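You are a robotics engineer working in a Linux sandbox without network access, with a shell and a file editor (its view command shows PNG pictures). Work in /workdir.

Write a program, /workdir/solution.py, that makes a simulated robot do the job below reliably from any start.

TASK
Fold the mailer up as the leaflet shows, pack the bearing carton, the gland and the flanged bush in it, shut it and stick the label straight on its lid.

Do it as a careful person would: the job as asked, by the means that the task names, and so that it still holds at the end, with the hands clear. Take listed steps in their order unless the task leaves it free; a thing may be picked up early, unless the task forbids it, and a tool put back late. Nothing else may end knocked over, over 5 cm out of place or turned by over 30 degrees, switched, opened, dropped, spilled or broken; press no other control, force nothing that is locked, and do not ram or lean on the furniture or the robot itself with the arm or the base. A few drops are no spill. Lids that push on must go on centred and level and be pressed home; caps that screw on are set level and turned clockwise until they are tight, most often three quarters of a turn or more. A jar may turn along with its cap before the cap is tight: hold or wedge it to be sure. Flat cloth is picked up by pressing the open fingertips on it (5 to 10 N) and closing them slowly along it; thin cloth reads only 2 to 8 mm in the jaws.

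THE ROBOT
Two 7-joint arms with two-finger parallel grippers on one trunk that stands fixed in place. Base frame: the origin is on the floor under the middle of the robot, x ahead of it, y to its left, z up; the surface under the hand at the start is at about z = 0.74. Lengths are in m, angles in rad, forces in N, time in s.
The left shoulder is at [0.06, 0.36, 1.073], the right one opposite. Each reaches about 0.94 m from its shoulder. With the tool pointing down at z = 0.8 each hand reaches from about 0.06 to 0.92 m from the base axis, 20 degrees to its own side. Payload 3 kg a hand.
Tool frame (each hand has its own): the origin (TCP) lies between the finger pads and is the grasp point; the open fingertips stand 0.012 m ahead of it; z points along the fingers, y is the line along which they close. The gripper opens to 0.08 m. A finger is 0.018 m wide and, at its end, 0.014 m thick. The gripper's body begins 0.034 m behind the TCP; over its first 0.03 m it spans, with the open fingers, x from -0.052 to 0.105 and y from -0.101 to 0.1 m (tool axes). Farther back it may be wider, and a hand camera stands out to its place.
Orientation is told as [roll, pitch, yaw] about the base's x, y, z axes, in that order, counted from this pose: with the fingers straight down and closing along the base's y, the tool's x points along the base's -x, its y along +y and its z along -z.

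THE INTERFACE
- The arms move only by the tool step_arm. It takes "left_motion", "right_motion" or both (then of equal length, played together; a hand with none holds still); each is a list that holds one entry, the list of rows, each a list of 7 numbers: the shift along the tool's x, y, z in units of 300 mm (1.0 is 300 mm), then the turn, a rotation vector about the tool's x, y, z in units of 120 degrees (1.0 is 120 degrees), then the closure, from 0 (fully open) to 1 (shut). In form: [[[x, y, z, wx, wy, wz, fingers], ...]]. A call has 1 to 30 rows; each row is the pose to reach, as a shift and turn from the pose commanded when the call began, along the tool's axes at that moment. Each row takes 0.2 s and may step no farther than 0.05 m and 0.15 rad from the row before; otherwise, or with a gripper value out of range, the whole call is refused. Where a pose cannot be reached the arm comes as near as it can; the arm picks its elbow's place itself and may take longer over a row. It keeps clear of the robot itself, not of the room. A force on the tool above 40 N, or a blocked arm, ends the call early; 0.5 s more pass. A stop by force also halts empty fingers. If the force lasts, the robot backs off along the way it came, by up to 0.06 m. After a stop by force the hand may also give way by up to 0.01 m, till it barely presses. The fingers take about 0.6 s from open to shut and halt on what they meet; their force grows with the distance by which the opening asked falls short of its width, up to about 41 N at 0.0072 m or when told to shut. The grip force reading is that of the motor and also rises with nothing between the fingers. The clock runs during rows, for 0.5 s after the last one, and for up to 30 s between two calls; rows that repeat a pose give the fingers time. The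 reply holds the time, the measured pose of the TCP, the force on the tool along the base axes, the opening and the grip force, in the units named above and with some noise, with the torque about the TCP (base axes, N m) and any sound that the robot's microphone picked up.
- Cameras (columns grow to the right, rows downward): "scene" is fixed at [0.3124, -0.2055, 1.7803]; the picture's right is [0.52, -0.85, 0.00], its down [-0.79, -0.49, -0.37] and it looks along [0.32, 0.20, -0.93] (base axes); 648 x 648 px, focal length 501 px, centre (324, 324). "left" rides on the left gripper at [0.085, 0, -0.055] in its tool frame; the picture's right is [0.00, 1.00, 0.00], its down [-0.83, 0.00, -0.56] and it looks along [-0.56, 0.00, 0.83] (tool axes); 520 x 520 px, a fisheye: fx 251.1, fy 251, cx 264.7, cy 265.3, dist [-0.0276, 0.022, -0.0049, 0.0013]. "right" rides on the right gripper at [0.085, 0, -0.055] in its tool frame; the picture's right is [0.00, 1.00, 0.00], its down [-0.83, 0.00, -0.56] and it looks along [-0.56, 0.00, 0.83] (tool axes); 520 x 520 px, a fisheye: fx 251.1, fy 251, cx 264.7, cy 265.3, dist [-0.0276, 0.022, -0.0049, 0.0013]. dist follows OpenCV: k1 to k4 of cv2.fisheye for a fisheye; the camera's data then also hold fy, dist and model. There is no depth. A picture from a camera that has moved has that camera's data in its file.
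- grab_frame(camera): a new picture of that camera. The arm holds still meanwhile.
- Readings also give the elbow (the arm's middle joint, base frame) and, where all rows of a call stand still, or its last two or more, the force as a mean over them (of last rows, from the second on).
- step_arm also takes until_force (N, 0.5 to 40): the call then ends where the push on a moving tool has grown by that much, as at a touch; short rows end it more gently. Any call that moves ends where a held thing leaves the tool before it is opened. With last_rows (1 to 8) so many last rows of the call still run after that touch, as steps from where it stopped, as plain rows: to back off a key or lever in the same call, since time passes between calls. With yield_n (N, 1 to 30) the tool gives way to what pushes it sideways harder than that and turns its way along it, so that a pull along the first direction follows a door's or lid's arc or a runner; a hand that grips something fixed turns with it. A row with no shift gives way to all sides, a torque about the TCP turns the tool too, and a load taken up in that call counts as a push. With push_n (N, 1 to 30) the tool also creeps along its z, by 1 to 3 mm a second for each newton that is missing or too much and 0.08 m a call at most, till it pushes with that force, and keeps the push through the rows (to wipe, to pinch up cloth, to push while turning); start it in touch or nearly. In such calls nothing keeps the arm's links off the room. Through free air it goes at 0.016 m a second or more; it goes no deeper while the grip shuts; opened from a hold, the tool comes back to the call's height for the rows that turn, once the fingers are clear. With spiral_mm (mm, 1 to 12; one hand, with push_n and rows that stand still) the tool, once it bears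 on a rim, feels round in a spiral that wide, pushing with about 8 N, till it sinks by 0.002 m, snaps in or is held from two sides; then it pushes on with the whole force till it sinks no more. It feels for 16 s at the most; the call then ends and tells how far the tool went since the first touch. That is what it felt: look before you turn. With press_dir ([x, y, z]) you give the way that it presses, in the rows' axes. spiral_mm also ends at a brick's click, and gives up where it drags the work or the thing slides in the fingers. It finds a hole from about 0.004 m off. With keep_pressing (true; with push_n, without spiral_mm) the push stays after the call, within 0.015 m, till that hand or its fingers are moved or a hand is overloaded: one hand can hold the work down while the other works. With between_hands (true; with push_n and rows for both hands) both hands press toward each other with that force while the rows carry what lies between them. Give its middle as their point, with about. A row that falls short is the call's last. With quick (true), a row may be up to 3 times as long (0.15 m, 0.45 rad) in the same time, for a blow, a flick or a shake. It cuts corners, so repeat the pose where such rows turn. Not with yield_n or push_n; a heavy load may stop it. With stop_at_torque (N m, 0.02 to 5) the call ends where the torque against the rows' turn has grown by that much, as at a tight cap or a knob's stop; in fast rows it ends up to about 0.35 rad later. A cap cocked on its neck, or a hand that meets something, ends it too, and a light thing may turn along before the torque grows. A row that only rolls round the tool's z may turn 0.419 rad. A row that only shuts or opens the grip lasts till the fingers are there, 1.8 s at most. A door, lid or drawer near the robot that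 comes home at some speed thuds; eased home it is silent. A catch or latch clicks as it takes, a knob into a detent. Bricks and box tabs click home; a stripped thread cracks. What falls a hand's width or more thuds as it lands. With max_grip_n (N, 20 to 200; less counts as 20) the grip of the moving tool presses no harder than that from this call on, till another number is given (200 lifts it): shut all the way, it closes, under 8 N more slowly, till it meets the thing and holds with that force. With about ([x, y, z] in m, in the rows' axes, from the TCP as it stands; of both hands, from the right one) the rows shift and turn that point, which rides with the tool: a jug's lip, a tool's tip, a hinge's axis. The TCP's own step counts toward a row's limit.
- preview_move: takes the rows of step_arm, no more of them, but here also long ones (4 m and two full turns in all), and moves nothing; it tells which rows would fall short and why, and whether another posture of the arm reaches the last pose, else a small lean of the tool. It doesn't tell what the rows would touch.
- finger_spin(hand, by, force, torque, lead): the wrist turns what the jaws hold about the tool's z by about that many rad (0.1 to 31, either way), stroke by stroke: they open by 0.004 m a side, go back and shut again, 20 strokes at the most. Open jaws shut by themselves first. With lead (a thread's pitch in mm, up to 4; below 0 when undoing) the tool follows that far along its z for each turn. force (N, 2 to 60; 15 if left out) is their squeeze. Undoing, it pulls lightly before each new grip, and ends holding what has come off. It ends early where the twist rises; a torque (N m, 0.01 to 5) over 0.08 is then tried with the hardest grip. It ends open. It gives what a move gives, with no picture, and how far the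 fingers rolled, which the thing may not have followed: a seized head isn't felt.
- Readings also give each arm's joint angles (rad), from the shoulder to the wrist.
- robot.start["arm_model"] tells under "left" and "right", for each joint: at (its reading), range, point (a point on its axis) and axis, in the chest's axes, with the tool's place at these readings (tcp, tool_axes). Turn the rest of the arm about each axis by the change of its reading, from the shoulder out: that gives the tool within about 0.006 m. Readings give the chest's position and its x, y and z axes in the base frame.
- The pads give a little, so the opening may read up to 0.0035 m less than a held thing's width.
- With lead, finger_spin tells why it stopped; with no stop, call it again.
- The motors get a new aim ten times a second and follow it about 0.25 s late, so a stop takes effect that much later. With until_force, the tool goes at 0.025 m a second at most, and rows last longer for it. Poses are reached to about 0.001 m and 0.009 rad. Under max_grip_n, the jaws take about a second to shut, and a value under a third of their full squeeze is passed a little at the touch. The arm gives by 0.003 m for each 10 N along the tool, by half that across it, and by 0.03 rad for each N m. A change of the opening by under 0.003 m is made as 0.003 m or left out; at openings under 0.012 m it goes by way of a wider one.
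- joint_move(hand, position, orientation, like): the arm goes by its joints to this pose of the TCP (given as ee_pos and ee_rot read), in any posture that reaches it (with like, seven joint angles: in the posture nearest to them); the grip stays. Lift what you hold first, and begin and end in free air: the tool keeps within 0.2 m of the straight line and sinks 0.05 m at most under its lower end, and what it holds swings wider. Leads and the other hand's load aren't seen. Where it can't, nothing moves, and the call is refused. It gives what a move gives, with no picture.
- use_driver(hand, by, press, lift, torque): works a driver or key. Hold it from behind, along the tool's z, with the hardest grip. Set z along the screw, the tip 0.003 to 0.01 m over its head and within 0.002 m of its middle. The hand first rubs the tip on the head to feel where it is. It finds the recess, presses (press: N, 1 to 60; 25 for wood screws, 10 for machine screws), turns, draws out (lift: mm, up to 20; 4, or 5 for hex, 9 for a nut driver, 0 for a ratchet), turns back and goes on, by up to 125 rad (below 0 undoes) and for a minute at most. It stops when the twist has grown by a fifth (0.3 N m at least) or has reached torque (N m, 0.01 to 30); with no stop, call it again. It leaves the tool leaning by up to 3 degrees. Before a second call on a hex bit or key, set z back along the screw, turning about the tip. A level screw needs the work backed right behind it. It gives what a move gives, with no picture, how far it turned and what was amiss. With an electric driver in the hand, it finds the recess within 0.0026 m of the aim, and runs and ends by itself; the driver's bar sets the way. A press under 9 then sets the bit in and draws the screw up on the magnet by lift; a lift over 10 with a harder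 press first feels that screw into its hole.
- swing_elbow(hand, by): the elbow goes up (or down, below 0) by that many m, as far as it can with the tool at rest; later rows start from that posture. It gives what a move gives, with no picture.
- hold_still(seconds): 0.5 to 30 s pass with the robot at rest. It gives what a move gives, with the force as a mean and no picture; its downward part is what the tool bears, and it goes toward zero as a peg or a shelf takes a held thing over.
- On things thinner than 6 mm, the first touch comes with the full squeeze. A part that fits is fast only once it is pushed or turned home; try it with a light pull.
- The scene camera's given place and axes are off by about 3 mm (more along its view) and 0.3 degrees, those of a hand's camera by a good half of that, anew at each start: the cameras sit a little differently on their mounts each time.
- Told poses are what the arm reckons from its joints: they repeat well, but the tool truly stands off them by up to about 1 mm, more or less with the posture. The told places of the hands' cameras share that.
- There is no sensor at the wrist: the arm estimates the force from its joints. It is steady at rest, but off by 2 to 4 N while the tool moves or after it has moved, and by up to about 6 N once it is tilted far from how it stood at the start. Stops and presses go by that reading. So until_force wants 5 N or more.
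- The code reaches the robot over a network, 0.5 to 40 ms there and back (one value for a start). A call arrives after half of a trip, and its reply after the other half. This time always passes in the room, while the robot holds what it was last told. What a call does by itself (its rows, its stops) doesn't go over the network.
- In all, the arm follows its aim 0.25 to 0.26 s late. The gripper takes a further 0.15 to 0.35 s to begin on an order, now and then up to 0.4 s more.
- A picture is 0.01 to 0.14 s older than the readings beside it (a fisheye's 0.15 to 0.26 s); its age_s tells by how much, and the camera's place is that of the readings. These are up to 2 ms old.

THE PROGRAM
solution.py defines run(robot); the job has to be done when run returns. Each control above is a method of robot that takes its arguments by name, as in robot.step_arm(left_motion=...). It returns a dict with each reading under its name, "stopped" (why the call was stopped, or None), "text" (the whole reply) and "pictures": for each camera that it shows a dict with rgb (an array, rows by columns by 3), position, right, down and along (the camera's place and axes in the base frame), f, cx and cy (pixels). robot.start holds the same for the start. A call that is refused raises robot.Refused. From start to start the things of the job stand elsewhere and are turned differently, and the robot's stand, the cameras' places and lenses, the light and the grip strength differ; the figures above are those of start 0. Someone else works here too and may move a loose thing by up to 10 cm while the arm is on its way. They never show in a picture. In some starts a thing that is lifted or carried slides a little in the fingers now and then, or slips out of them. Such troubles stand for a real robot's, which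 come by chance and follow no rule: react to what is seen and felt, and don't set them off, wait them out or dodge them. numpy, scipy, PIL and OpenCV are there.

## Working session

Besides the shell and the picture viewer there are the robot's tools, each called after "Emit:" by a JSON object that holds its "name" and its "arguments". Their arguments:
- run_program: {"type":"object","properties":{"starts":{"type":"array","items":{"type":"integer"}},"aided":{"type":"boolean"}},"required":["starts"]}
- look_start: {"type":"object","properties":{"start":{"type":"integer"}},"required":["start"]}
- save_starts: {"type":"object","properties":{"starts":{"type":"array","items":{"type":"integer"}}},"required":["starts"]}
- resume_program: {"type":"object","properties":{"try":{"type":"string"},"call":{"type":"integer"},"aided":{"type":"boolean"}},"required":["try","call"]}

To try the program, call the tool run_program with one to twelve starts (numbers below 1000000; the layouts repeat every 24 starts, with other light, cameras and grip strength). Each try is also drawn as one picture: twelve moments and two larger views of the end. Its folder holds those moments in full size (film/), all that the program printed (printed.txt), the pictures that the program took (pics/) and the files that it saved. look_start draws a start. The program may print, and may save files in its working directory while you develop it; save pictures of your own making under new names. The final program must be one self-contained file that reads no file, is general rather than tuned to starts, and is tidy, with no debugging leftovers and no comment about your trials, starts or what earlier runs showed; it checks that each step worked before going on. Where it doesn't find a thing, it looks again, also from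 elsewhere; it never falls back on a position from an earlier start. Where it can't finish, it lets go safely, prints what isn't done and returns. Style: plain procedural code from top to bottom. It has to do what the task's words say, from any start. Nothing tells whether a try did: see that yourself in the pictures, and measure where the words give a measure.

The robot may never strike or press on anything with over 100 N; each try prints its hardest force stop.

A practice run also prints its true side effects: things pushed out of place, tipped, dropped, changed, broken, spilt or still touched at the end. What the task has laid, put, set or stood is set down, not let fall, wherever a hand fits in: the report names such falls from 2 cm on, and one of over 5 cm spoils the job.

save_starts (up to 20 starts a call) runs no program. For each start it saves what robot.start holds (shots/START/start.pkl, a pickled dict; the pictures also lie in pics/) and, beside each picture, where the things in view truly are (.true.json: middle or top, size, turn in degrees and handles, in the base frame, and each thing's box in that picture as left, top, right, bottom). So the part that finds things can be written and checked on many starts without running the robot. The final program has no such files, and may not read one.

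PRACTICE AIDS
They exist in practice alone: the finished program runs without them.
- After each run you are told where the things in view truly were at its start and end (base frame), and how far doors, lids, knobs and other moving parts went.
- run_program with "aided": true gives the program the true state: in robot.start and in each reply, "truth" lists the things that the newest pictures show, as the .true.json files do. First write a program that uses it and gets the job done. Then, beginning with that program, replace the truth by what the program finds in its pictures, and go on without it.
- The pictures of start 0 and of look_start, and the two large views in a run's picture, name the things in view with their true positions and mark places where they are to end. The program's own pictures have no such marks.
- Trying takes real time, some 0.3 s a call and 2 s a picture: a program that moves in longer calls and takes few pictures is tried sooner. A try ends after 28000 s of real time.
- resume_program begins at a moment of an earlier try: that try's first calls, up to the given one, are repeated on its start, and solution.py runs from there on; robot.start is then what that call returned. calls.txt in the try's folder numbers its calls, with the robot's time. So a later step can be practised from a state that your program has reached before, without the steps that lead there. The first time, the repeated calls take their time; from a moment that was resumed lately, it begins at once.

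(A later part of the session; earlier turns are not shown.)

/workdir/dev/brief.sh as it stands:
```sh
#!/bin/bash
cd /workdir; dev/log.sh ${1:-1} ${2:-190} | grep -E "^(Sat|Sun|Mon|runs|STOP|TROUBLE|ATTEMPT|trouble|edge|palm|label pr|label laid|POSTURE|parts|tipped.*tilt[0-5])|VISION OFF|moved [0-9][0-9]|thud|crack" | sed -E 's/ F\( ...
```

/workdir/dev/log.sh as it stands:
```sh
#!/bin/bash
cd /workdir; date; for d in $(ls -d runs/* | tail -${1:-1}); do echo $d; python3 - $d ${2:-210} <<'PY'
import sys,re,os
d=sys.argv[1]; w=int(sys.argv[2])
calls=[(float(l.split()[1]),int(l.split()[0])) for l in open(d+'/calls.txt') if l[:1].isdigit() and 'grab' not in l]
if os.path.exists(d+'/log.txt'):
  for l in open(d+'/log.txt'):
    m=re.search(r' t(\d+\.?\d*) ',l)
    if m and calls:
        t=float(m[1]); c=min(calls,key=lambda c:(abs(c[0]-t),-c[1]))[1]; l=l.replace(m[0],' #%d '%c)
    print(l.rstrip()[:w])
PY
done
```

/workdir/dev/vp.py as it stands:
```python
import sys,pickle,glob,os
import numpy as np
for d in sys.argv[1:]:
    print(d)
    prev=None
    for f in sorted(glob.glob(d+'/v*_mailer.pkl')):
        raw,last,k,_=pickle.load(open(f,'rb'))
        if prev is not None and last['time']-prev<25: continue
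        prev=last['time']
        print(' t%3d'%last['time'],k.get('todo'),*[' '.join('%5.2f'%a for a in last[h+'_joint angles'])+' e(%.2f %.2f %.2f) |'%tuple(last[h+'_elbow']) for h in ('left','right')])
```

Emit:
{"name": "run_program", "arguments": {"starts": [66,67,68,69,70,71], "aided": true}}

```text
start 66: the program ran to its end; ended at 637 s after 366 calls; force stops 0; side effects: none; picture: runs/126_start66/film.png
truly, at the start (base frame, m): mailer middle [0.572, -0.097, 0.742], turned -120.0 degrees; bearing carton middle [0.484, 0.208, 0.748], turned -147.0 degrees; mailer inside top [0.576, -0.099, 0.743], turned -120.0 degrees; gland middle [0.696, 0.124, 0.748], turned -111.0 degrees; flanged bush middle [0.722, 0.314, 0.749], turned -63.0 degrees; label middle [0.652, -0.385, 0.815], turned -114.0 degrees; mailer right outer wall middle [0.507, -0.21, 0.742], turned to 0.0 degrees (shut 90.0, open 0.0); mailer right back ear middle [0.59, -0.247, 0.742], turned to 0.0 degrees (shut 90.0, open 0.0); mailer right wall top middle [0.489, -0.241, 0.742], turned to 0.0 degrees (shut 90.0, open 0.0); mailer back wall middle [0.652, -0.142, 0.742], turned to -0.0 degrees (shut 90.0, open 0.0); mailer right inner wall middle [0.472, -0.272, 0.742], turned to 0.0 degrees (shut 90.0, open 0.0); mailer right front ear middle [0.434, -0.157, 0.741], turned to 0.0 degrees (shut 90.0, open 0.0); mailer left front ear middle [0.555, 0.053, 0.741], turned to -0.0 degrees (shut 90.0, open 0.0); mailer front wall middle [0.493, -0.051, 0.741], turned to 0.0 degrees (shut 90.0, open 0.0); mailer right lid wing middle [0.675, -0.284, 0.741], turned to 0.0 degrees (shut 90.0, open 0.0); mailer lid middle [0.73, -0.187, 0.741], turned to -0.0 degrees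 (shut 90.0, open 0.0)
truly, at the end (base frame, m): mailer middle [0.513, 0.096, 0.741], turned -91.0 degrees; label middle [0.513, 0.093, 0.806], turned -91.0 degrees; label feeder middle [0.691, -0.403, 0.777], turned -114.0 degrees; mailer left wall top middle [0.514, 0.191, 0.807], turned to 89.9 degrees (shut 90.0, open 0.0); mailer left outer wall middle [0.514, 0.194, 0.774], turned to 89.6 degrees (shut 90.0, open 0.0); mailer left lid wing middle [0.515, 0.183, 0.78], turned to 90.0 degrees (shut 90.0, open 0.0); mailer left inner wall middle [0.514, 0.187, 0.775], turned to 89.5 degrees (shut 90.0, open 0.0); mailer lid middle [0.513, 0.096, 0.804], turned to 91.5 degrees (shut 90.0, open 0.0); mailer front wall middle [0.453, 0.097, 0.774], turned to 89.3 degrees (shut 90.0, open 0.0); mailer tuck flap middle [0.456, 0.097, 0.773], turned to 88.1 degrees (shut 90.0, open 0.0); mailer back wall middle [0.571, 0.095, 0.774], turned to 90.8 degrees (shut 90.0, open 0.0)
truly, parts that move: mailer right outer wall turns from 90 (shut) to 0 (open) degrees: 0 at the start, 0 to 90.4 on the way, 89.6 at the end; mailer right back ear turns from 90 (shut) to 0 (open) degrees: 0 at the start, 0 to 172 on the way, 89.5 at the end; mailer right wall top turns from 90 (shut) to 0 (open) degrees: 0 at the start, 0 to 89 on the way, 88.9 at the end; mailer back wall turns from 90 (shut) to 0 (open) degrees: -0 at the start, -0 to 91.2 on the way, 90.8 at the end; mailer right inner wall turns from 90 (shut) to 0 (open) degrees: 0 at the start, 0 to 107.6 on the way, 90.5 at the end; mailer right front ear turns from 90 (shut) to 0 (open) degrees: 0 at the start, -15.6 to 172 on the way, 89.5 at the end; mailer left front ear turns from 90 (shut) to 0 (open) degrees: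 -0 at the start, -2.4 to 172 on the way, 89.5 at the end; mailer front wall turns from 90 (shut) to 0 (open) degrees: 0 at the start, 0 to 142.5 on the way, 89.3 at the end
The mailer is folded, packed, shut and labelled.

start 67: the program ran to its end; ended at 100 s after 59 calls; force stops 1, the hardest at 79 N; side effects: none; picture: runs/126_start67/film.png
truly, at the start (base frame, m): mailer middle [0.47, -0.128, 0.741], turned -120.0 degrees; bearing carton middle [0.584, 0.121, 0.748], turned -116.0 degrees; mailer inside top [0.474, -0.13, 0.743], turned -120.0 degrees; gland middle [0.633, 0.205, 0.748], turned -59.0 degrees; flanged bush middle [0.646, 0.306, 0.749], turned -64.0 degrees; label middle [0.406, -0.497, 0.815], turned -77.0 degrees; mailer right lid wing middle [0.574, -0.314, 0.741], turned to 0.0 degrees (shut 90.0, open 0.0); mailer right back ear middle [0.489, -0.278, 0.741], turned to 0.0 degrees (shut 90.0, open 0.0); mailer left inner wall middle [0.57, 0.048, 0.741], turned to 0.0 degrees (shut 90.0, open 0.0); mailer left wall top middle [0.552, 0.017, 0.741], turned to 0.0 degrees (shut 90.0, open 0.0); mailer left front ear middle [0.451, 0.022, 0.741], turned to -0.0 degrees (shut 90.0, open 0.0); label feeder middle [0.448, -0.488, 0.777], turned -77.0 degrees; mailer left outer wall middle [0.535, -0.014, 0.741], turned to -0.0 degrees (shut 90.0, open 0.0); mailer lid middle [0.628, -0.217, 0.741], turned to -0.0 degrees (shut 90.0, open 0.0); mailer back wall middle [0.55, -0.173, 0.741], turned to -0.0 degrees (shut 90.0, open 0.0); mailer right outer wall middle [0.406, -0.242, 0.741], turned to -0.0 degrees (shut 90.0, open 0.0)
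truly, at the end (base frame, m): mailer middle [0.47, -0.128, 0.741], turned -120.0 degrees; bearing carton middle [0.74, 0.321, 0.748], turned -94.0 degrees; mailer inside top [0.474, -0.13, 0.743], turned -120.0 degrees; gland middle [0.639, 0.401, 0.748], turned -25.0 degrees; flanged bush middle [0.741, 0.421, 0.749], turned -59.0 degrees; label middle [0.406, -0.497, 0.815], turned -77.0 degrees; label feeder middle [0.448, -0.488, 0.777], turned -77.0 degrees; mailer right lid wing middle [0.574, -0.314, 0.741], turned to 0.0 degrees (shut 90.0, open 0.0); mailer right back ear middle [0.489, -0.278, 0.741], turned to 0.0 degrees (shut 90.0, open 0.0); mailer right inner wall middle [0.371, -0.304, 0.741], turned to 0.0 degrees (shut 90.0, open 0.0); mailer right wall top middle [0.388, -0.273, 0.741], turned to 0.0 degrees (shut 90.0, open 0.0); mailer right outer wall middle [0.406, -0.242, 0.741], turned to -0.0 degrees (shut 90.0, open 0.0); mailer lid middle [0.628, -0.217, 0.741], turned to -0.0 degrees (shut 90.0, open 0.0); mailer back wall middle [0.55, -0.173, 0.741], turned to -0.0 degrees (shut 90.0, open 0.0); mailer tuck flap middle [0.703, -0.26, 0.741], turned to -0.0 degrees (shut 90.0, open 0.0); mailer right front ear middle [0.332, -0.189, 0.741], turned to -0.0 degrees (shut 90.0, open 0.0)
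truly, parts that move: mailer right lid wing turns from 90 (shut) to 0 (open) degrees: 0 at the start, 0 to 0 on the way, 0 at the end; mailer right back ear turns from 90 (shut) to 0 (open) degrees: 0 at the start, 0 to 0 on the way, 0 at the end; mailer left inner wall turns from 90 (shut) to 0 (open) degrees: 0 at the start, 0 to 0 on the way, 0 at the end; mailer left wall top turns from 90 (shut) to 0 (open) degrees: 0 at the start, 0 to 0 on the way, 0 at the end; mailer left front ear turns from 90 (shut) to 0 (open) degrees: -0 at the start, -0 to -0 on the way, -0 at the end; mailer left outer wall turns from 90 (shut) to 0 (open) degrees: -0 at the start, -0 to -0 on the way, -0 at the end; mailer lid turns from 90 (shut) to 0 (open) degrees: -0 at the start, -0 to -0 on the way, -0 at the end; mailer back wall turns from 90 (shut) to 0 (open) degrees: -0 at the start, -0 to -0 on the way, -0 at the end
Stopped, as a move was stopped: stopped in row 7 (right hand): the force on the tool passed its limit at 79 N (the readings are from after the stop); the commanded pose is now the measured one. Not done: raising the front wall, folding the mailer up, packing the parts, shutting the lid, sticking the label on.

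start 68: the program ran to its end; ended at 652 s after 374 calls; force stops 0; side effects: none; picture: runs/126_start68/film.png
truly, at the start (base frame, m): mailer middle [0.426, 0.038, 0.741], turned -83.0 degrees; bearing carton middle [0.613, 0.299, 0.748], turned -71.0 degrees; mailer inside top [0.43, 0.038, 0.743], turned -83.0 degrees; gland middle [0.432, 0.329, 0.748], turned 111.0 degrees; flanged bush middle [0.533, 0.237, 0.749], turned 59.0 degrees; label middle [0.569, -0.331, 0.815], turned -104.0 degrees; mailer left inner wall middle [0.402, 0.238, 0.741], turned to 0.0 degrees (shut 90.0, open 0.0); mailer left wall top middle [0.406, 0.203, 0.741], turned to 0.0 degrees (shut 90.0, open 0.0); leaflet middle [0.875, -0.052, 0.873], turned -103.0 degrees; mailer right lid wing middle [0.62, -0.05, 0.741], turned to 0.0 degrees (shut 90.0, open 0.0); mailer left back ear middle [0.501, 0.169, 0.741], turned to 0.0 degrees (shut 90.0, open 0.0); mailer left outer wall middle [0.41, 0.168, 0.741], turned to -0.0 degrees (shut 90.0, open 0.0); label feeder middle [0.611, -0.342, 0.777], turned -104.0 degrees; mailer right back ear middle [0.531, -0.071, 0.741], turned to 0.0 degrees (shut 90.0, open 0.0); mailer left lid wing middle [0.593, 0.17, 0.741], turned to 0.0 degrees (shut 90.0, open 0.0); mailer left front ear middle [0.322, 0.147, 0.741], turned to -0.0 degrees (shut 90.0, open 0.0)
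truly, at the end (base frame, m): label middle [0.488, 0.112, 0.806], turned -91.0 degrees; label feeder middle [0.611, -0.342, 0.777], turned -104.0 degrees; mailer left wall top middle [0.489, 0.208, 0.807], turned to 89.8 degrees (shut 90.0, open 0.0); mailer left outer wall middle [0.489, 0.212, 0.774], turned to 89.6 degrees (shut 90.0, open 0.0); mailer left lid wing middle [0.49, 0.2, 0.78], turned to 90.5 degrees (shut 90.0, open 0.0); mailer left inner wall middle [0.489, 0.205, 0.775], turned to 89.6 degrees (shut 90.0, open 0.0); mailer lid middle [0.488, 0.113, 0.804], turned to 91.5 degrees (shut 90.0, open 0.0); mailer front wall middle [0.428, 0.114, 0.774], turned to 89.4 degrees (shut 90.0, open 0.0); mailer tuck flap middle [0.431, 0.114, 0.773], turned to 88.1 degrees (shut 90.0, open 0.0); mailer back wall middle [0.546, 0.113, 0.774], turned to 90.8 degrees (shut 90.0, open 0.0); mailer right wall top middle [0.487, 0.018, 0.807], turned to 89.0 degrees (shut 90.0, open 0.0)
truly, parts that move: mailer left inner wall turns from 90 (shut) to 0 (open) degrees: 0 at the start, 0 to 110.8 on the way, 89.6 at the end; mailer left wall top turns from 90 (shut) to 0 (open) degrees: 0 at the start, 0 to 89.9 on the way, 89.8 at the end; mailer right lid wing turns from 90 (shut) to 0 (open) degrees: 0 at the start, 0 to 172 on the way, 103.2 at the end; mailer left back ear turns from 90 (shut) to 0 (open) degrees: 0 at the start, 0 to 172 on the way, 89.5 at the end; mailer left outer wall turns from 90 (shut) to 0 (open) degrees: -0 at the start, -0 to 90.4 on the way, 89.6 at the end; mailer right back ear turns from 90 (shut) to 0 (open) degrees: 0 at the start, 0 to 172 on the way, 89.5 at the end; mailer left lid wing turns from 90 (shut) to 0 (open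) degrees: 0 at the start, 0 to 172 on the way, 90.5 at the end; mailer left front ear turns from 90 (shut) to 0 (open) degrees: -0 at the start, -3.5 to 170.1 on the way, 89.5 at the end
The mailer is folded, packed, shut and labelled.

start 69: the program ran to its end; ended at 372 s after 210 calls; force stops 1, the hardest at 40 N; side effects: none; picture: runs/126_start69/film.png
truly, at the start (base frame, m): mailer middle [0.511, -0.079, 0.741], turned 135.0 degrees; bearing carton middle [0.694, 0.255, 0.748], turned 66.0 degrees; mailer inside top [0.509, -0.082, 0.743], turned 135.0 degrees; gland middle [0.548, 0.243, 0.748], turned 74.0 degrees; flanged bush middle [0.426, 0.223, 0.749], turned 25.0 degrees; label middle [0.586, -0.44, 0.815], turned -93.0 degrees; mailer left inner wall middle [0.655, -0.222, 0.741], turned to 0.0 degrees (shut 90.0, open 0.0); mailer left wall top middle [0.63, -0.197, 0.741], turned to 0.0 degrees (shut 90.0, open 0.0); label feeder middle [0.629, -0.442, 0.777], turned -93.0 degrees; mailer left back ear middle [0.534, -0.229, 0.741], turned to 0.0 degrees (shut 90.0, open 0.0); mailer left outer wall middle [0.604, -0.172, 0.741], turned to -0.0 degrees (shut 90.0, open 0.0); mailer left lid wing middle [0.462, -0.287, 0.741], turned to 0.0 degrees (shut 90.0, open 0.0); mailer left front ear middle [0.661, -0.101, 0.741], turned to -0.0 degrees (shut 90.0, open 0.0); mailer back wall middle [0.447, -0.144, 0.741], turned to -0.0 degrees (shut 90.0, open 0.0); mailer lid middle [0.383, -0.208, 0.741], turned to -0.0 degrees (shut 90.0, open 0.0); mailer right front ear middle [0.489, 0.07, 0.741], turned to -0.0 degrees (shut 90.0, open 0.0)
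truly, at the end (base frame, m): mailer middle [0.485, 0.089, 0.741], turned -89.0 degrees; bearing carton middle [0.69, 0.32, 0.748], turned 86.0 degrees; mailer inside top [0.489, 0.089, 0.743], turned -89.0 degrees; gland middle [0.611, 0.381, 0.748], turned 92.0 degrees; flanged bush middle [0.432, 0.48, 0.749], turned 42.0 degrees; label middle [0.586, -0.44, 0.815], turned -93.0 degrees; label feeder middle [0.629, -0.442, 0.777], turned -93.0 degrees; mailer left wall top middle [0.484, 0.229, 0.795], turned to 48.1 degrees (shut 90.0, open 0.0); mailer left inner wall middle [0.484, 0.201, 0.814], turned to 51.7 degrees (shut 90.0, open 0.0); mailer left outer wall middle [0.484, 0.209, 0.766], turned to 49.8 degrees (shut 90.0, open 0.0); mailer left lid wing middle [0.629, 0.202, 0.829], turned to 1.1 degrees (shut 90.0, open 0.0); mailer left front ear middle [0.441, 0.185, 0.779], turned to 87.2 degrees (shut 90.0, open 0.0); mailer left back ear middle [0.546, 0.186, 0.782], turned to 86.4 degrees (shut 90.0, open 0.0); mailer right inner wall middle [0.488, -0.113, 0.743], turned to 0.4 degrees (shut 90.0, open 0.0); mailer lid middle [0.631, 0.091, 0.828], turned to -0.6 degrees (shut 90.0, open 0.0); mailer front wall middle [0.417, 0.088, 0.772], turned to 72.8 degrees (shut 90.0, open 0.0)
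truly, parts that move: mailer left inner wall turns from 90 (shut) to 0 (open) degrees: 0 at the start, 0 to 101.4 on the way, 51.7 at the end; mailer left wall top turns from 90 (shut) to 0 (open) degrees: 0 at the start, 0 to 71.1 on the way, 48.1 at the end; mailer left back ear turns from 90 (shut) to 0 (open) degrees: 0 at the start, 0 to 172 on the way, 86.4 at the end; mailer left outer wall turns from 90 (shut) to 0 (open) degrees: -0 at the start, -0 to 90.5 on the way, 49.8 at the end; mailer left lid wing turns from 90 (shut) to 0 (open) degrees: 0 at the start, 0 to 1.4 on the way, 1.1 at the end; mailer left front ear turns from 90 (shut) to 0 (open) degrees: -0 at the start, -0.9 to 169.4 on the way, 87.2 at the end; mailer back wall turns from 90 (shut) to 0 (open) degrees: -0 at the start, -0 to 92.3 on the way, 92.1 at the end; mailer lid turns from 90 (shut) to 0 (open) degrees: -0 at the start, -0.6 to 0.2 on the way, -0.6 at the end
Stopped, as a move was stopped: stopped in row 15 (right hand): the force on the tool passed its limit at 40 N (the readings are from after the stop); the commanded pose is now the measured one. Not done: folding the mailer up, packing the parts, shutting the lid, sticking the label on.

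start 70: the program ran to its end; ended at 667 s after 387 calls; force stops 0; side effects: none; picture: runs/126_start70/film.png
truly, at the start (base frame, m): mailer middle [0.638, 0.017, 0.741], turned 151.0 degrees; bearing carton middle [0.753, 0.386, 0.748], turned -136.0 degrees; mailer inside top [0.636, 0.013, 0.743], turned 151.0 degrees; gland middle [0.579, 0.36, 0.748], turned -62.0 degrees; flanged bush middle [0.793, 0.296, 0.749], turned 170.0 degrees; label middle [0.728, -0.354, 0.815], turned -82.0 degrees; mailer left lid wing middle [0.648, -0.196, 0.741], turned to 0.0 degrees (shut 90.0, open 0.0); mailer left back ear middle [0.701, -0.121, 0.741], turned to 0.0 degrees (shut 90.0, open 0.0); mailer lid middle [0.551, -0.142, 0.741], turned to -0.0 degrees (shut 90.0, open 0.0); mailer back wall middle [0.594, -0.064, 0.741], turned to -0.0 degrees (shut 90.0, open 0.0); mailer right front ear middle [0.575, 0.154, 0.741], turned to -0.0 degrees (shut 90.0, open 0.0); mailer tuck flap middle [0.509, -0.218, 0.741], turned to -0.0 degrees (shut 90.0, open 0.0); mailer left outer wall middle [0.753, -0.046, 0.741], turned to -0.0 degrees (shut 90.0, open 0.0); mailer left wall top middle [0.784, -0.063, 0.741], turned to 0.0 degrees (shut 90.0, open 0.0); mailer right lid wing middle [0.453, -0.089, 0.741], turned to 0.0 degrees (shut 90.0, open 0.0); mailer right inner wall middle [0.461, 0.114, 0.741], turned to -0.0 degrees (shut 90.0, open 0.0)
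truly, at the end (base frame, m): label middle [0.576, 0.087, 0.806], turned -92.0 degrees; mailer left wall top middle [0.579, 0.184, 0.807], turned to 89.0 degrees (shut 90.0, open 0.0); mailer left outer wall middle [0.579, 0.188, 0.774], turned to 89.6 degrees (shut 90.0, open 0.0); mailer left inner wall middle [0.579, 0.181, 0.775], turned to 90.4 degrees (shut 90.0, open 0.0); mailer left lid wing middle [0.58, 0.176, 0.78], turned to 91.2 degrees (shut 90.0, open 0.0); label feeder middle [0.77, -0.349, 0.777], turned -82.0 degrees; mailer lid middle [0.576, 0.089, 0.804], turned to 91.5 degrees (shut 90.0, open 0.0); mailer front wall middle [0.516, 0.091, 0.774], turned to 89.3 degrees (shut 90.0, open 0.0); mailer tuck flap middle [0.519, 0.091, 0.773], turned to 88.1 degrees (shut 90.0, open 0.0); mailer back wall middle [0.634, 0.087, 0.774], turned to 90.8 degrees (shut 90.0, open 0.0)
truly, parts that move: mailer left lid wing turns from 90 (shut) to 0 (open) degrees: 0 at the start, 0 to 172 on the way, 91.2 at the end; mailer left back ear turns from 90 (shut) to 0 (open) degrees: 0 at the start, 0 to 172 on the way, 89.5 at the end; mailer lid turns from 90 (shut) to 0 (open) degrees: -0 at the start, -2.2 to 91.5 on the way, 91.5 at the end; mailer back wall turns from 90 (shut) to 0 (open) degrees: -0 at the start, -0.1 to 91.2 on the way, 90.8 at the end; mailer right front ear turns from 90 (shut) to 0 (open) degrees: -0 at the start, -13.8 to 171.5 on the way, 89.5 at the end; mailer tuck flap turns from 90 (shut) to 0 (open) degrees: -0 at the start, -0 to 108.2 on the way, 88.1 at the end; mailer left outer wall turns from 90 (shut) to 0 (open) degrees: -0 at the start, -0 to 90.4 on the way, 89.6 at the end; mailer left wall top turns from 90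 (shut) to 0 (open) degrees: 0 at the start, 0 to 89.2 on the way, 89 at the end
The mailer is folded, packed, shut and labelled.

start 71: the program ran to its end; ended at 338 s after 183 calls; force stops 1, the hardest at 40 N; side effects: none; picture: runs/126_start71/film.png
truly, at the start (base frame, m): mailer middle [0.43, -0.171, 0.741], turned -68.0 degrees; bearing carton middle [0.467, 0.119, 0.748], turned 156.0 degrees; mailer inside top [0.433, -0.17, 0.743], turned -68.0 degrees; gland middle [0.359, 0.158, 0.748], turned -62.0 degrees; flanged bush middle [0.305, 0.226, 0.749], turned -11.0 degrees; label middle [0.496, -0.522, 0.815], turned -87.0 degrees; mailer right back ear middle [0.559, -0.249, 0.741], turned to 0.0 degrees (shut 90.0, open 0.0); mailer right outer wall middle [0.48, -0.292, 0.741], turned to -0.0 degrees (shut 90.0, open 0.0); mailer right wall top middle [0.493, -0.326, 0.741], turned to 0.0 degrees (shut 90.0, open 0.0); mailer right inner wall middle [0.507, -0.358, 0.741], turned to 0.0 degrees (shut 90.0, open 0.0); mailer back wall middle [0.514, -0.136, 0.741], turned to -0.0 degrees (shut 90.0, open 0.0); mailer right front ear middle [0.393, -0.318, 0.741], turned to -0.0 degrees (shut 90.0, open 0.0); mailer right lid wing middle [0.64, -0.204, 0.741], turned to 0.0 degrees (shut 90.0, open 0.0); mailer left lid wing middle [0.555, 0.001, 0.741], turned to 0.0 degrees (shut 90.0, open 0.0); mailer lid middle [0.597, -0.102, 0.741], turned to -0.0 degrees (shut 90.0, open 0.0); mailer front wall middle [0.345, -0.206, 0.741], turned to 0.0 degrees (shut 90.0, open 0.0)
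truly, at the end (base frame, m): mailer middle [0.495, 0.088, 0.741], turned -91.0 degrees; bearing carton middle [0.63, 0.341, 0.748], turned 178.0 degrees; mailer inside top [0.499, 0.088, 0.743], turned -91.0 degrees; gland middle [0.391, 0.48, 0.748], turned -10.0 degrees; flanged bush middle [0.551, 0.42, 0.749], turned 26.0 degrees; label middle [0.496, -0.522, 0.815], turned -87.0 degrees; label feeder middle [0.539, -0.52, 0.777], turned -87.0 degrees; mailer left wall top middle [0.498, 0.228, 0.795], turned to 45.7 degrees (shut 90.0, open 0.0); mailer left inner wall middle [0.497, 0.199, 0.813], turned to 55.9 degrees (shut 90.0, open 0.0); mailer left outer wall middle [0.498, 0.207, 0.767], turned to 50.6 degrees (shut 90.0, open 0.0); mailer left front ear middle [0.455, 0.186, 0.779], turned to 86.8 degrees (shut 90.0, open 0.0); mailer left lid wing middle [0.645, 0.197, 0.827], turned to 1.3 degrees (shut 90.0, open 0.0); mailer left back ear middle [0.561, 0.184, 0.782], turned to 86.0 degrees (shut 90.0, open 0.0); mailer right inner wall middle [0.491, -0.114, 0.743], turned to 0.3 degrees (shut 90.0, open 0.0); mailer front wall middle [0.427, 0.09, 0.772], turned to 73.6 degrees (shut 90.0, open 0.0); mailer lid middle [0.643, 0.086, 0.826], turned to -0.5 degrees (shut 90.0, open 0.0)
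truly, parts that move: mailer right back ear turns from 90 (shut) to 0 (open) degrees: 0 at the start, 0 to 172 on the way, 81.8 at the end; mailer right outer wall turns from 90 (shut) to 0 (open) degrees: -0 at the start, -0 to 6.7 on the way, 0.4 at the end; mailer right wall top turns from 90 (shut) to 0 (open) degrees: 0 at the start, 0 to 0.9 on the way, 0.8 at the end; mailer right inner wall turns from 90 (shut) to 0 (open) degrees: 0 at the start, 0 to 0.3 on the way, 0.3 at the end; mailer back wall turns from 90 (shut) to 0 (open) degrees: -0 at the start, -0 to 90.7 on the way, 82.6 at the end; mailer right front ear turns from 90 (shut) to 0 (open) degrees: -0 at the start, -16.8 to 167.8 on the way, 71.6 at the end; mailer right lid wing turns from 90 (shut) to 0 (open) degrees: 0 at the start, 0 to 1.4 on the way, 1.4 at the end; mailer left lid wing turns from 90 (shut) to 0 (open) degrees: 0 at the start, 0 to 1.4 on the way, 1.3 at the end
Stopped, as a move was stopped: stopped in row 16 (right hand): the force on the tool passed its limit at 40 N (the readings are from after the stop); the commanded pose is now the measured one. Not done: folding the mailer up, packing the parts, shutting the lid, sticking the label on.
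```

```bash
cd /workdir; dev/brief.sh 6 200
```

```text
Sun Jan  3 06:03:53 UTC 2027
runs/126_start66
edge 0.400 work [  0.515   0.09  -90.   ] from [ 5.71000e-01 -9.70000e-02 -1.19916e+02]
palm [89.6 90.0 89.3 tabX 90.8 z 0.6] fw 86.7 bw 89.4 #167
palm [89.6 89.0 90.3 tabX 90.8 z 0.7] fw 88.5 bw 90.0 #208
v25 r #223 fit 48 err(6.2 -8.5 5.4) moved 70.4  VISION OFF
v26 r #223 fit 2 err(2.5 -0.3 -0.5) moved 70.4
v39 r #342 fit 1 err(2.2 -3.2 0.0) moved 1.6 lw=95/90 rw=95/103 VISION OFF
label laid #349 g44.3 ([2.9, 0.7, 67.0], -0.0, 2, [0.805, 0.808]) 91.2
label pressed #363 g79.8 ([2.9, 0.6, 66.0], 0.0, 2, [0.804, 0.808]) 91.5
parts [('b', 1, -5, 11, 0), ('g', -49, -25, 11, 0), ('f', 51, -23, 12, 0)]
runs/126_start67
edge 0.300 work [  0.48   0.09 -90.  ] from [   0.47    -0.128 -119.399]
STOP stopped in row 7 (right hand): limit at 79 N (the reading [] [[0.497, 1.03, 0.168, 1.288, -0.187, 0.845, 0.194], [0.035, 0.431, 0.03, 2.478, -0.038, 0.236, -0.956
TROUBLE a move was stopped: stopped in row 7 (right hand): limit at 79 N 
trouble #54 L(-145.7 136.6 22.7) g0.0 R(147.2 142.3 23.7) g0.2 M(-0.3 -0.3 0.0)
runs/126_start68
edge 0.302 work [  0.48   0.11 -90.  ] from [ 4.2600e-01  3.9000e-02 -8.2993e+01]
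palm [89.6 89.9 89.4 tabX 90.8 z 0.6] fw 86.6 bw 90.6 #178
palm [89.6 89.2 90.2 tabX 90.9 z 0.6] fw 88.5 bw 90.6 #219
STOP stopped in row 5 (left hand): the held thing left the tool
label laid #357 g43.8 ([1.1, 0.7, 66.0], -0.3, 2, [0.804, 0.808]) 91.2
label pressed #371 g80.0 ([1.3, 0.3, 66.0], -0.4, 2, [0.804, 0.808]) 91.5
parts [('b', 0, -6, 11, 0), ('g', -52, -26, 11, 0), ('f', 50, -27, 12, 0)]
runs/126_start69
edge 0.352 work [  0.48   0.09 -90.  ] from [ 5.12000e-01 -7.90000e-02  1.35146e+02]
STOP stopped in row 15 (right hand): limit at 40 N (the readin [] [[-0.093, 0.426, 0.436, 2.454, -0.705, 0.421, 0.991], [-1.531, -0.679, 2.379, 2.25, 1.232, 0.611, -1.
TROUBLE a move was stopped: stopped in row 15 (right hand): limit at 40 N 
trouble #205 L(-91.1 -4.5 39.6) g16.2 R(77.3 -58.4 35.1) g7.6 M(0.8 2.6 0.0)
runs/126_start70
edge 0.452 work [  0.57   0.09 -90.  ] from [6.38000e-01 1.70000e-02 1.51094e+02]
palm [89.6 89.2 90.2 tabX 90.9 z 0.6] fw 86.5 bw 89.4 #194
palm [89.6 89.2 90.2 tabX 90.9 z 0.6] fw 88.5 bw 90.6 #235
label laid #370 g43.5 ([2.1, -0.0, 67.0], -0.0, 2, [0.805, 0.809]) 91.1
label pressed #384 g80.0 ([2.1, 0.7, 66.0], -0.0, 2, [0.804, 0.808]) 91.5
parts [('b', 1, -4, 11, 0), ('g', -50, -28, 11, 0), ('f', 51, -24, 12, 0)]
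runs/126_start71
edge 0.252 work [  0.475   0.09  -90.   ] from [  0.431  -0.171 -67.506]
STOP stopped in row 16 (right hand): limit at 40 N (the readin [] [[-0.154, 0.452, 0.482, 2.428, -0.759, 0.44, 0.998], [-1.546, -0.684, 2.395, 2.232, 1.227, 0.597, -1.
TROUBLE a move was stopped: stopped in row 16 (right hand): limit at 40 N 
trouble #178 L(-91.6 -4.3 38.1) g10.4 R(74.4 -57.5 35.1) g8.0 M(2.9 1.7 0.7)
```

```bash
cd /workdir; dev/log.sh 6 200 > /tmp/l.txt; for s in 67 69 71; do awk "/runs\/126_start$s/{f=1;next} /^runs/{f=0} f" /tmp/l.txt | tail -9 | cut -c1-170; echo; done; grep -h -E "^(kept|a170|closed)" runs/126_start{66,68,70}/log.txt runs/114_start6[12]/log.txt | cut -c1-150 | awk 'NR%5<4 && NR%5>0'; python3 dev/vp.py runs/126_start66 runs/126_start69 | cut -c1-150
```

```text
v10 flanged bush 1.26 [0.645 0.306 0.   ] err(-1.1 -0.5 0) tilt 0
gripped flanged bush #42 L(-463.9 -60.3 18.9) F(-0 1 -1) g27.5 M(-0.4 0.3 -0.1)
parked flanged bush #44 L(-610.6 -33.7 19.4) F(0 -1 -0) g27.5 M(-0.3 0.1 -0.1)
v11 flanged bush 1.19 [0.741 0.42  0.   ] err(-0.3 -1.1 0) tilt 0
hold {'left': (-1, 'notch', 270), 'right': (1, 'notch', 0)} 22
v12 lr #51 fit 0 err(0.3 0.3 -0.0) moved 0.7
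STOP stopped in row 7 (right hand): the force on the tool passed its limit at 79 N (the reading [] [[0.497, 1.03, 0.168, 1.288, -0.187, 0.845, 0.194], [0.035, 0.431, 0.03
TROUBLE a move was stopped: stopped in row 7 (right hand): the force on the tool passed its limit at 79 N (the readings are from after the stop); the commanded pose is no
trouble #54 L(-145.7 136.6 22.7) F(-0 -1 -1) g0.0 R(147.2 142.3 23.7) F(1 -1 -0) g0.2 M(-0.3 -0.3 0.0)

rest #196 L(-202.4 -5.0 185.0) F(-1 0 -1) g79.9 R(77.2 -56.3 35.1) F(0 2 10) g2.6 M(0.9 1.2 -0.1)
v25 l #198 fit 3/5/59 err(-0.6 0.2 0.0) moved 2.0
loose fw 85.9 bw 92.2 #200 L(-180.7 -27.5 232.0) F(-0 -1 -1) g79.9 R(76.9 -59.0 34.7) F(-0 -3 16) g8.3 M(0.6 0.0 -0.1)
kept fw 85.9 bw 92.3 #201 L(-180.7 -27.5 231.9) F(-0 -1 -1) g79.9 R(76.9 -59.1 34.7) F(-1 -1 13) g8.3 M(0.6 0.1 -0.1)
up #203 L(-127.2 -5.5 117.1) F(-1 -2 -1) g39.6 R(78.6 -57.9 34.9) F(2 -1 13) g7.6 M(13.2 1.8 0.1)
a170 [90.5 61.4 9.3 tabX 29.3 z 90.9] fw 85.3 bw 90.0 #204 L(-97.9 -5.5 79.3) F(-5 -0 1) g39.3 R(78.7 -57.9 34.8) F(3 -1 14) g7.6 M(13.4 1.7 0.1)
STOP stopped in row 15 (right hand): the force on the tool passed its limit at 40 N (the readin [] [[-0.093, 0.426, 0.436, 2.454, -0.705, 0.421, 0.991], [-1.531, -0.679, 
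TROUBLE a move was stopped: stopped in row 15 (right hand): the force on the tool passed its limit at 40 N (the readings are from after the stop); the commanded pose is n
trouble #205 L(-91.1 -4.5 39.6) F(0 -1 1) g16.2 R(77.3 -58.4 35.1) F(-1 0 2) g7.6 M(0.8 2.6 0.0)

rest #169 L(-201.1 -5.8 184.1) F(1 -0 -0) g79.6 R(76.7 -57.5 35.6) F(-2 -2 9) g2.9 M(1.6 -0.0 -0.0)
v21 l #171 fit 3/4/62 err(-0.1 1.0 -0.0) moved 1.9 rbe=88/92
loose fw 88.7 bw 89.8 #173 L(-181.7 -27.1 231.7) F(-1 -1 -1) g79.6 R(75.4 -58.6 35.1) F(-2 -4 12) g7.8 M(0.1 -1.0 0.1)
kept fw 88.8 bw 89.7 #174 L(-181.6 -27.2 231.8) F(-1 -1 -1) g79.6 R(75.1 -58.3 35.0) F(0 -7 15) g8.2 M(0.1 -0.9 0.0)
up #176 L(-127.2 -5.9 116.4) F(-1 -2 -0) g39.5 R(75.3 -58.3 35.0) F(-1 -6 15) g8.0 M(0.5 -0.6 -0.1)
a170 [90.4 71.4 8.5 tabX 26.4 z 79.7] fw 88.2 bw 90.0 #177 L(-97.6 -5.2 79.5) F(-3 -1 4) g39.3 R(75.3 -58.4 35.0) F(-1 -6 15) g8.0 M(0.4 -0.6 -0.1)
STOP stopped in row 16 (right hand): the force on the tool passed its limit at 40 N (the readin [] [[-0.154, 0.452, 0.482, 2.428, -0.759, 0.44, 0.998], [-1.546, -0.684, 2
TROUBLE a move was stopped: stopped in row 16 (right hand): the force on the tool passed its limit at 40 N (the readings are from after the stop); the commanded pose is n
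trouble #178 L(-91.6 -4.3 38.1) F(1 0 2) g10.4 R(74.4 -57.5 35.1) F(-2 -0 -1) g8.0 M(2.9 1.7 0.7)

kept fw 87.6 bw 89.1 t293.8 L(-181.0 -25.7 232.0) F(0 2 -0) g80.0 R(77.5 -57.3 34.1) F(0 -5 16) g8.2 M(-0.2 0.8 -0.4) 
a170 [90.4 67.8 9.5 tabX 27.1 z 83.0] fw 87.3 bw 89.4 t301.6 L(-97.6 -5.0 80.9) F(-2 1 3) g39.5 R(77.3 -57.3 34.1) F(2 -4 13) g8.0 M(-0.4 1.1 -0.5) 
closed [90.4 69.6 110.4 tabX 92.0 z 2.8] fw 86.6 bw 89.4 t306.1 L(-97.3 -5.0 39.1) F(-2 -0 9) g10.4 R(76.4 -57.4 34.0) F(0 -5 15) g8.0 M(-2.3 1.5 -0.3
kept fw 87.4 bw 90.3 t309.4 L(-181.1 -26.2 232.0) F(-0 0 0) g80.0 R(77.1 -58.6 34.7) F(3 -3 14) g8.0 M(1.4 -0.2 -0.0) 
a170 [90.4 67.3 9.3 tabX 27.3 z 83.9] fw 87.1 bw 90.6 t317.2 L(-98.2 -5.2 80.4) F(-2 -1 3) g39.5 R(77.2 -58.8 34.6) F(-0 -3 14) g7.8 M(1.6 0.4 -0.3) 
closed [90.4 69.2 110.8 tabX 92.0 z 2.8] fw 85.8 bw 90.6 t321.6 L(-95.9 -5.1 39.0) F(4 -2 9) g10.4 R(77.1 -58.8 34.3) F(-0 -3 14) g7.8 M(-0.6 1.0 -0.3
kept fw 88.0 bw 89.5 t325.2 L(-181.5 -27.4 232.3) F(-0 -1 0) g79.8 R(75.5 -57.7 34.8) F(1 -1 14) g8.0 M(0.1 0.7 0.3) 
a170 [90.4 67.2 9.3 tabX 27.4 z 84.0] fw 87.9 bw 89.4 t333.0 L(-97.4 -4.7 81.3) F(-2 -1 2) g39.5 R(75.5 -57.5 34.8) F(1 -2 14) g7.8 M(0.1 1.3 0.1) 
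closed [90.4 69.7 110.4 tabX 92.1 z 2.8] fw 86.4 bw 89.4 t338.0 L(-96.4 -4.1 39.0) F(5 -2 4) g10.4 R(74.7 -57.6 34.5) F(1 -2 15) g7.8 M(-1.6 2.3 0.2) 
kept fw 88.7 bw 88.8 t294.8 L(-179.7 -26.0 232.2) F(0 1 -1) g79.6 R(76.8 -57.4 34.5) F(-0 -4 14) g7.7 M(0.1 0.3 0.0) 
a170 [90.4 69.2 9.2 tabX 26.8 z 81.7] fw 88.3 bw 88.9 t302.8 L(-97.6 -5.4 80.2) F(-2 -1 3) g39.4 R(76.7 -57.6 34.5) F(0 -3 14) g7.7 M(0.3 1.1 -0.3) 
closed [90.4 69.0 111.0 tabX 92.0 z 2.9] fw 86.7 bw 88.3 t307.2 L(-96.2 -5.1 37.9) F(3 -1 7) g10.3 R(76.1 -57.2 34.3) F(-1 -3 16) g7.7 M(-1.7 2.1 0.1)
kept fw 88.2 bw 90.6 t267.4 L(-180.5 -26.2 231.6) F(0 -2 0) g79.5 R(76.8 -57.6 34.4) F(1 -4 15) g8.1 M(0.3 0.4 -0.0) 
a170 [90.4 71.1 8.6 tabX 26.5 z 80.0] fw 88.0 bw 90.6 t275.4 L(-97.9 -4.8 79.1) F(-3 1 4) g39.6 R(77.1 -57.5 34.4) F(1 -3 14) g7.8 M(0.7 1.2 -0.3) 
closed [90.4 76.3 103.9 tabX 92.0 z 2.0] fw 86.8 bw 90.6 t285.2 L(-96.9 -4.5 36.4) F(0 -4 5) g10.2 R(76.6 -57.4 34.0) F(-0 -3 16) g7.8 M(-1.9 2.2 -0.4
runs/126_start66
 t 14 None  0.39  0.16  0.13  2.14 -0.02  0.85  0.53 e(0.18 0.30 1.37) |  0.18 -0.02 -0.01  2.37  0.00  0.79  0.17 e(0.13 -0.35 1.39) |
 t 64 5  0.42  0.44  0.04  2.05 -0.03  0.66 -0.03 e(0.25 0.27 1.32) |  0.17  0.22 -0.02  2.41  0.01  0.51  0.66 e(0.21 -0.34 1.36) |
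 t109 5  0.34 -0.18 -0.14  2.55 -0.04  0.76  0.23 e(0.09 0.36 1.40) |  0.30  0.50  0.42  2.21 -0.43  0.49 -0.52 e(0.26 -0.26 1.31) |
 t159 4 -0.65  0.57  0.87  2.53 -0.93  0.32 -0.54 e(0.27 0.44 1.31) | -1.24 -0.06  1.78  2.33  0.09  0.80  0.48 e(0.12 -0.30 1.39) |
 t187 4 -0.64  0.56  0.86  2.53 -0.93  0.31 -0.54 e(0.27 0.44 1.31) | -1.53 -0.87  1.75  1.92  0.94  1.22 -0.12 e(0.13 -0.11 1.27) |
 t221 4 -1.83  0.35  2.04  2.52 -0.43  0.83  0.53 e(0.11 0.45 1.38) | -1.71 -0.65  2.52  2.20  1.14  0.51 -1.67 e(0.14 -0.12 1.28) |
 t248 4 -0.82  0.24  1.02  2.17 -0.27  0.85  0.36 e(0.19 0.40 1.37) | -1.64 -0.69  2.44  2.19  1.20  0.57 -1.70 e(0.13 -0.11 1.28) |
 t291 4 -1.77  0.41  1.97  2.52 -0.50  0.85  0.57 e(0.11 0.47 1.38) | -1.64 -0.72  2.41  2.15  1.18  0.65 -1.68 e(0.13 -0.11 1.27) |
 t317 4 -0.75 -0.28  0.96  2.53  0.33  0.81 -0.04 e(0.07 0.28 1.39) | -1.63 -0.72  2.41  2.15  1.19  0.64 -1.68 e(0.13 -0.11 1.27) |
 t350 4 -0.61  0.57  0.81  2.53 -1.04  0.27 -0.47 e(0.27 0.44 1.31) | -1.27 -0.09  1.82  2.32  0.12  0.80  0.48 e(0.12 -0.29 1.39) |
 t389 4 -0.60  0.57  0.80  2.53 -1.04  0.26 -0.47 e(0.27 0.43 1.31) | -1.09 -0.25  1.63  2.32  0.33  0.84  0.33 e(0.10 -0.25 1.38) |
 t431 3 -0.39  0.90  0.50  1.69 -0.61  0.71  0.43 e(0.35 0.43 1.21) | -0.70 -0.42  1.25  2.48  0.54  0.88  0.47 e(0.03 -0.23 1.37) |
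 t459 3 -0.31  0.51  0.78  2.21 -0.61  0.64  0.60 e(0.27 0.37 1.32) | -0.71 -0.42  1.26  2.48  0.54  0.88  0.46 e(0.03 -0.23 1.37) |
 t489 2 -1.00  0.83  1.20  2.39 -1.02  0.71 -0.92 e(0.26 0.53 1.26) | -1.41  0.01  2.04  2.35 -0.01  0.80  0.94 e(0.13 -0.31 1.39) |
 t558 2 -1.84  0.38  2.04  2.54 -0.46  0.84  0.55 e(0.11 0.46 1.38) | -0.79  0.06  1.35  2.33 -0.07  0.81  0.62 e(0.14 -0.33 1.39) |
 t592 1 -2.13  0.58  1.97  2.54 -0.66  0.96  0.33 e(0.05 0.52 1.36) |  0.14  0.80  0.93  1.67 -1.10  1.35 -0.05 e(0.31 -0.26 1.26) |
 t629 1 -2.13  0.58  1.97  2.54 -0.66  0.96  0.33 e(0.05 0.52 1.35) |  0.03  0.71  0.86  1.66 -0.60  1.06  1.10 e(0.30 -0.29 1.28) |
runs/126_start69
 t 13 None  0.26 -0.02  0.30  2.37  0.01  0.79  0.55 e(0.12 0.32 1.39) |  0.06 -0.20  0.18  2.57  0.05  0.77  0.20 e(0.08 -0.34 1.40) |
 t 82 5  0.06  0.19  0.51  2.49 -0.19  0.49 -0.06 e(0.19 0.31 1.37) |  0.09  0.28  0.11  2.32 -0.05  0.55  1.02 e(0.22 -0.34 1.35) |
 t116 5  0.67 -0.02 -0.14  2.38 -0.01  0.79  0.53 e(0.12 0.32 1.39) | -0.58 -0.26  0.85  2.54  0.27  0.79  0.06 e(0.07 -0.29 1.39) |
 t163 5  0.51 -0.29 -0.29  2.66 -0.12  0.76  0.31 e(0.06 0.39 1.40) | -0.17  0.69  0.91  2.24 -0.95  0.67 -0.13 e(0.31 -0.34 1.29) |
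 t214 4 -0.60  0.49  0.84  2.63 -0.93  0.22 -0.49 e(0.26 0.42 1.33) | -1.46  0.18  2.04  2.44 -0.22  0.79  0.75 e(0.14 -0.37 1.39) |
 t241 4 -0.60  0.48  0.83  2.64 -0.92  0.21 -0.49 e(0.26 0.42 1.33) |  0.02  0.20  0.46  2.11 -0.11  0.86  0.54 e(0.19 -0.32 1.37) |
 t275 4 -1.97  0.46  2.19  2.63 -0.50  0.85  0.62 e(0.09 0.47 1.38) | -1.62 -0.61  2.49  2.28  1.20  0.49 -1.71 e(0.12 -0.13 1.29) |
 t303 4 -1.01  0.07  1.21  2.31 -0.09  0.80  0.27 e(0.15 0.36 1.39) | -1.54 -0.65  2.41  2.27  1.26  0.54 -1.74 e(0.11 -0.12 1.29) |
 t329 4 -0.30 -0.33  0.56  2.65  0.25  0.79  0.07 e(0.04 0.31 1.40) | -1.55 -0.67  2.39  2.25  1.23  0.61 -1.71 e(0.11 -0.11 1.28) |
```

View /workdir/runs/126_start67/trouble.png

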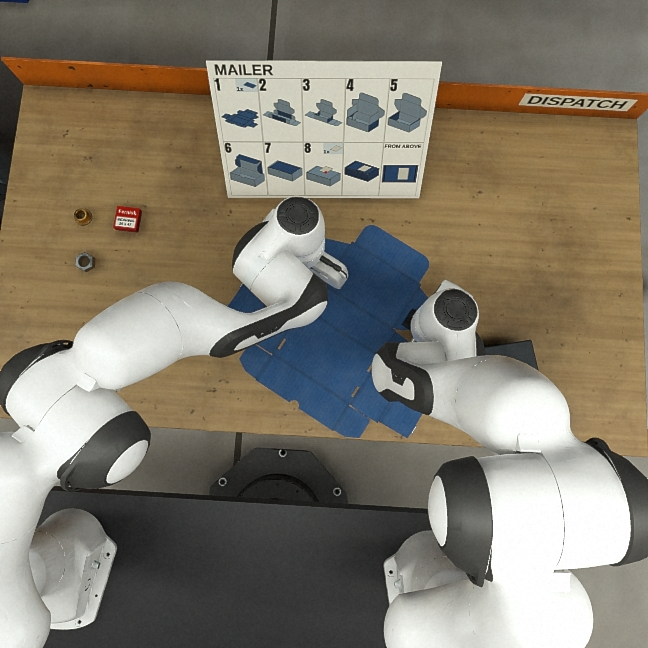

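```bash
cd /workdir; grep -H "^up " runs/1[012]*/log.txt | sed -E 's/runs.//; s/.log.txt:up.*M\(/ /; s/ [-0-9.]+ [-0-9.]+\).*//' | awk '{a[$1]=a[$1]" "$2} END{for(k in a) printf "%s:%s; ", k, a[k]}'; echo; grep -l "plan_slide" dev/*.py; cat dev/w2.py | head -40; cat dev/mkmaps.py | head -30
```

```text
114_start61: 0.2 -2.5; 107_start54: 0.8 -0.5; 102_start49: 0.6 -1.0; 114_start62: 0.6 -1.0; 107_start55: 0.1 -0.8; 126_start66: -0.4 -2.4; 114_start63: -0.6 -1.3; 107_start56: 0.5 -1.1; 114_start64: 1.0 0.2; 126_start68: 1.6 -0.1; 114_start65: 1.0 -0.7; 126_start69: 13.2; 107_start59: 0.9 -0.2; 103_start51: 0.9; 102_start50: 1.0 -0.2; 102_start51: -0.3; 100_start33: 0.7; 100_start24: 0.4 -0.9; 126_start70: 0.0 -0.8; 102_start55: 0.1; 100_start26: 1.1 0.0; 126_start71: 0.5; 107_start52: 1.3 -1.1; 106_start51: 1.0 -0.7; 102_start56: 0.5; 114_start60: 0.6 0.2; 107_start53: 0.5 0.0; 102_start48: 0.7 -0.3; 100_start28: 0.4 -1.0; 
dev/final.py
dev/v7.py
dev/v8.py
exec(open('/workdir/dev/vl.py').read())
import os
rng=np.random.default_rng(0)
for f in sorted(glob.glob('/workdir/runs/%s/v*_mailer.pkl'%sys.argv[1]))[1:]:
    P,opts=getv(f[14:-4]); T=true_frame()
    if T is None: continue
    A=true_angles(); nom={k:(90 if abs(v-90)<12 and 'ear' not in k else v) for k,v in opts[0].items()}
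    E=[]
    for i in range(6):
        F0=np.array(T)+rng.normal(size=3)*(0.003,0.003,1.2)*(i>0)
        F,a=fit_mailer(P,F0,nom); E.append(err(F,T))
    E=np.array(E); print(os.path.basename(f)[:3],E[0],'worst',np.abs(E).max(0),'%.3f'%misfit(P,F,a),{short(k):(round(v),A.get(k)) for k,v in a.items() if abs(v-nom[k])>2.5})
exec(open('/workdir/dev/vl.py').read())
import cam
fish=G['project']
G['project']=lambda p,P,m=None: cam.project(p,P) if p['hand']=='scene' else fish(p,P,m)
out={}
for s in range(24):
    reset(); p,T=shot(s,'left'); q,T=shot(s,'right'); F=true_frame()
    raw=pickle.load(open('shots/%d/start.pkl'%s,'rb'))['pictures']['scene']
    r,g,b=cv2.split(cv2.GaussianBlur(raw['rgb'].astype(np.float32),(0,0),.7)); tint=(b-r)/(b+r+12); fl=(r-g)/(r+g+12)
    sc=dict(raw,hand='scene',wood=(tint<-.14)&(fl<.22)&(r>70))
    L=(*T['label']['centre'][:2],T['label']['yaw'])
    w=sample(sc['wood'],cam.project(sc,MAP))>.5; w=cv2.erode(w.astype(np.uint8),WINDOW); cols=w[:,np.abs(MAP[0,:,1])<.5]; f=cols.argmax(0)[cols.any(0)]
    edge=max(.2,round(MAP[np.bincount(f).argmax()-2,0,0]*20)/20)
    sc['wood']=sc['wood']; e2,room=map_table([p,q,sc],F,L)
    room=np.where(MAP[...,0]<edge+.1,np.maximum(room,0),room)
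    free=np.uint8((room>0)|((MAP[...,0]<edge+.3)&(np.abs(MAP[...,1])<.55))); paint(free,place(L,FEEDER_OUTLINE),0)
    room=MAP_CELL*(cv2.distanceTransform(free,cv2.DIST_L2,5)-cv2.distanceTransform(1-free,cv2.DIST_L2,5))
    out[s]=dict(edge=edge,room=room.astype(np.float16),frame=F,label=L,parts={n:(*T[n]['centre'][:2],T[n]['yaw']+90) for n in PART_HEIGHT})
pickle.dump(out,open('dev/maps.pkl','wb'))
```

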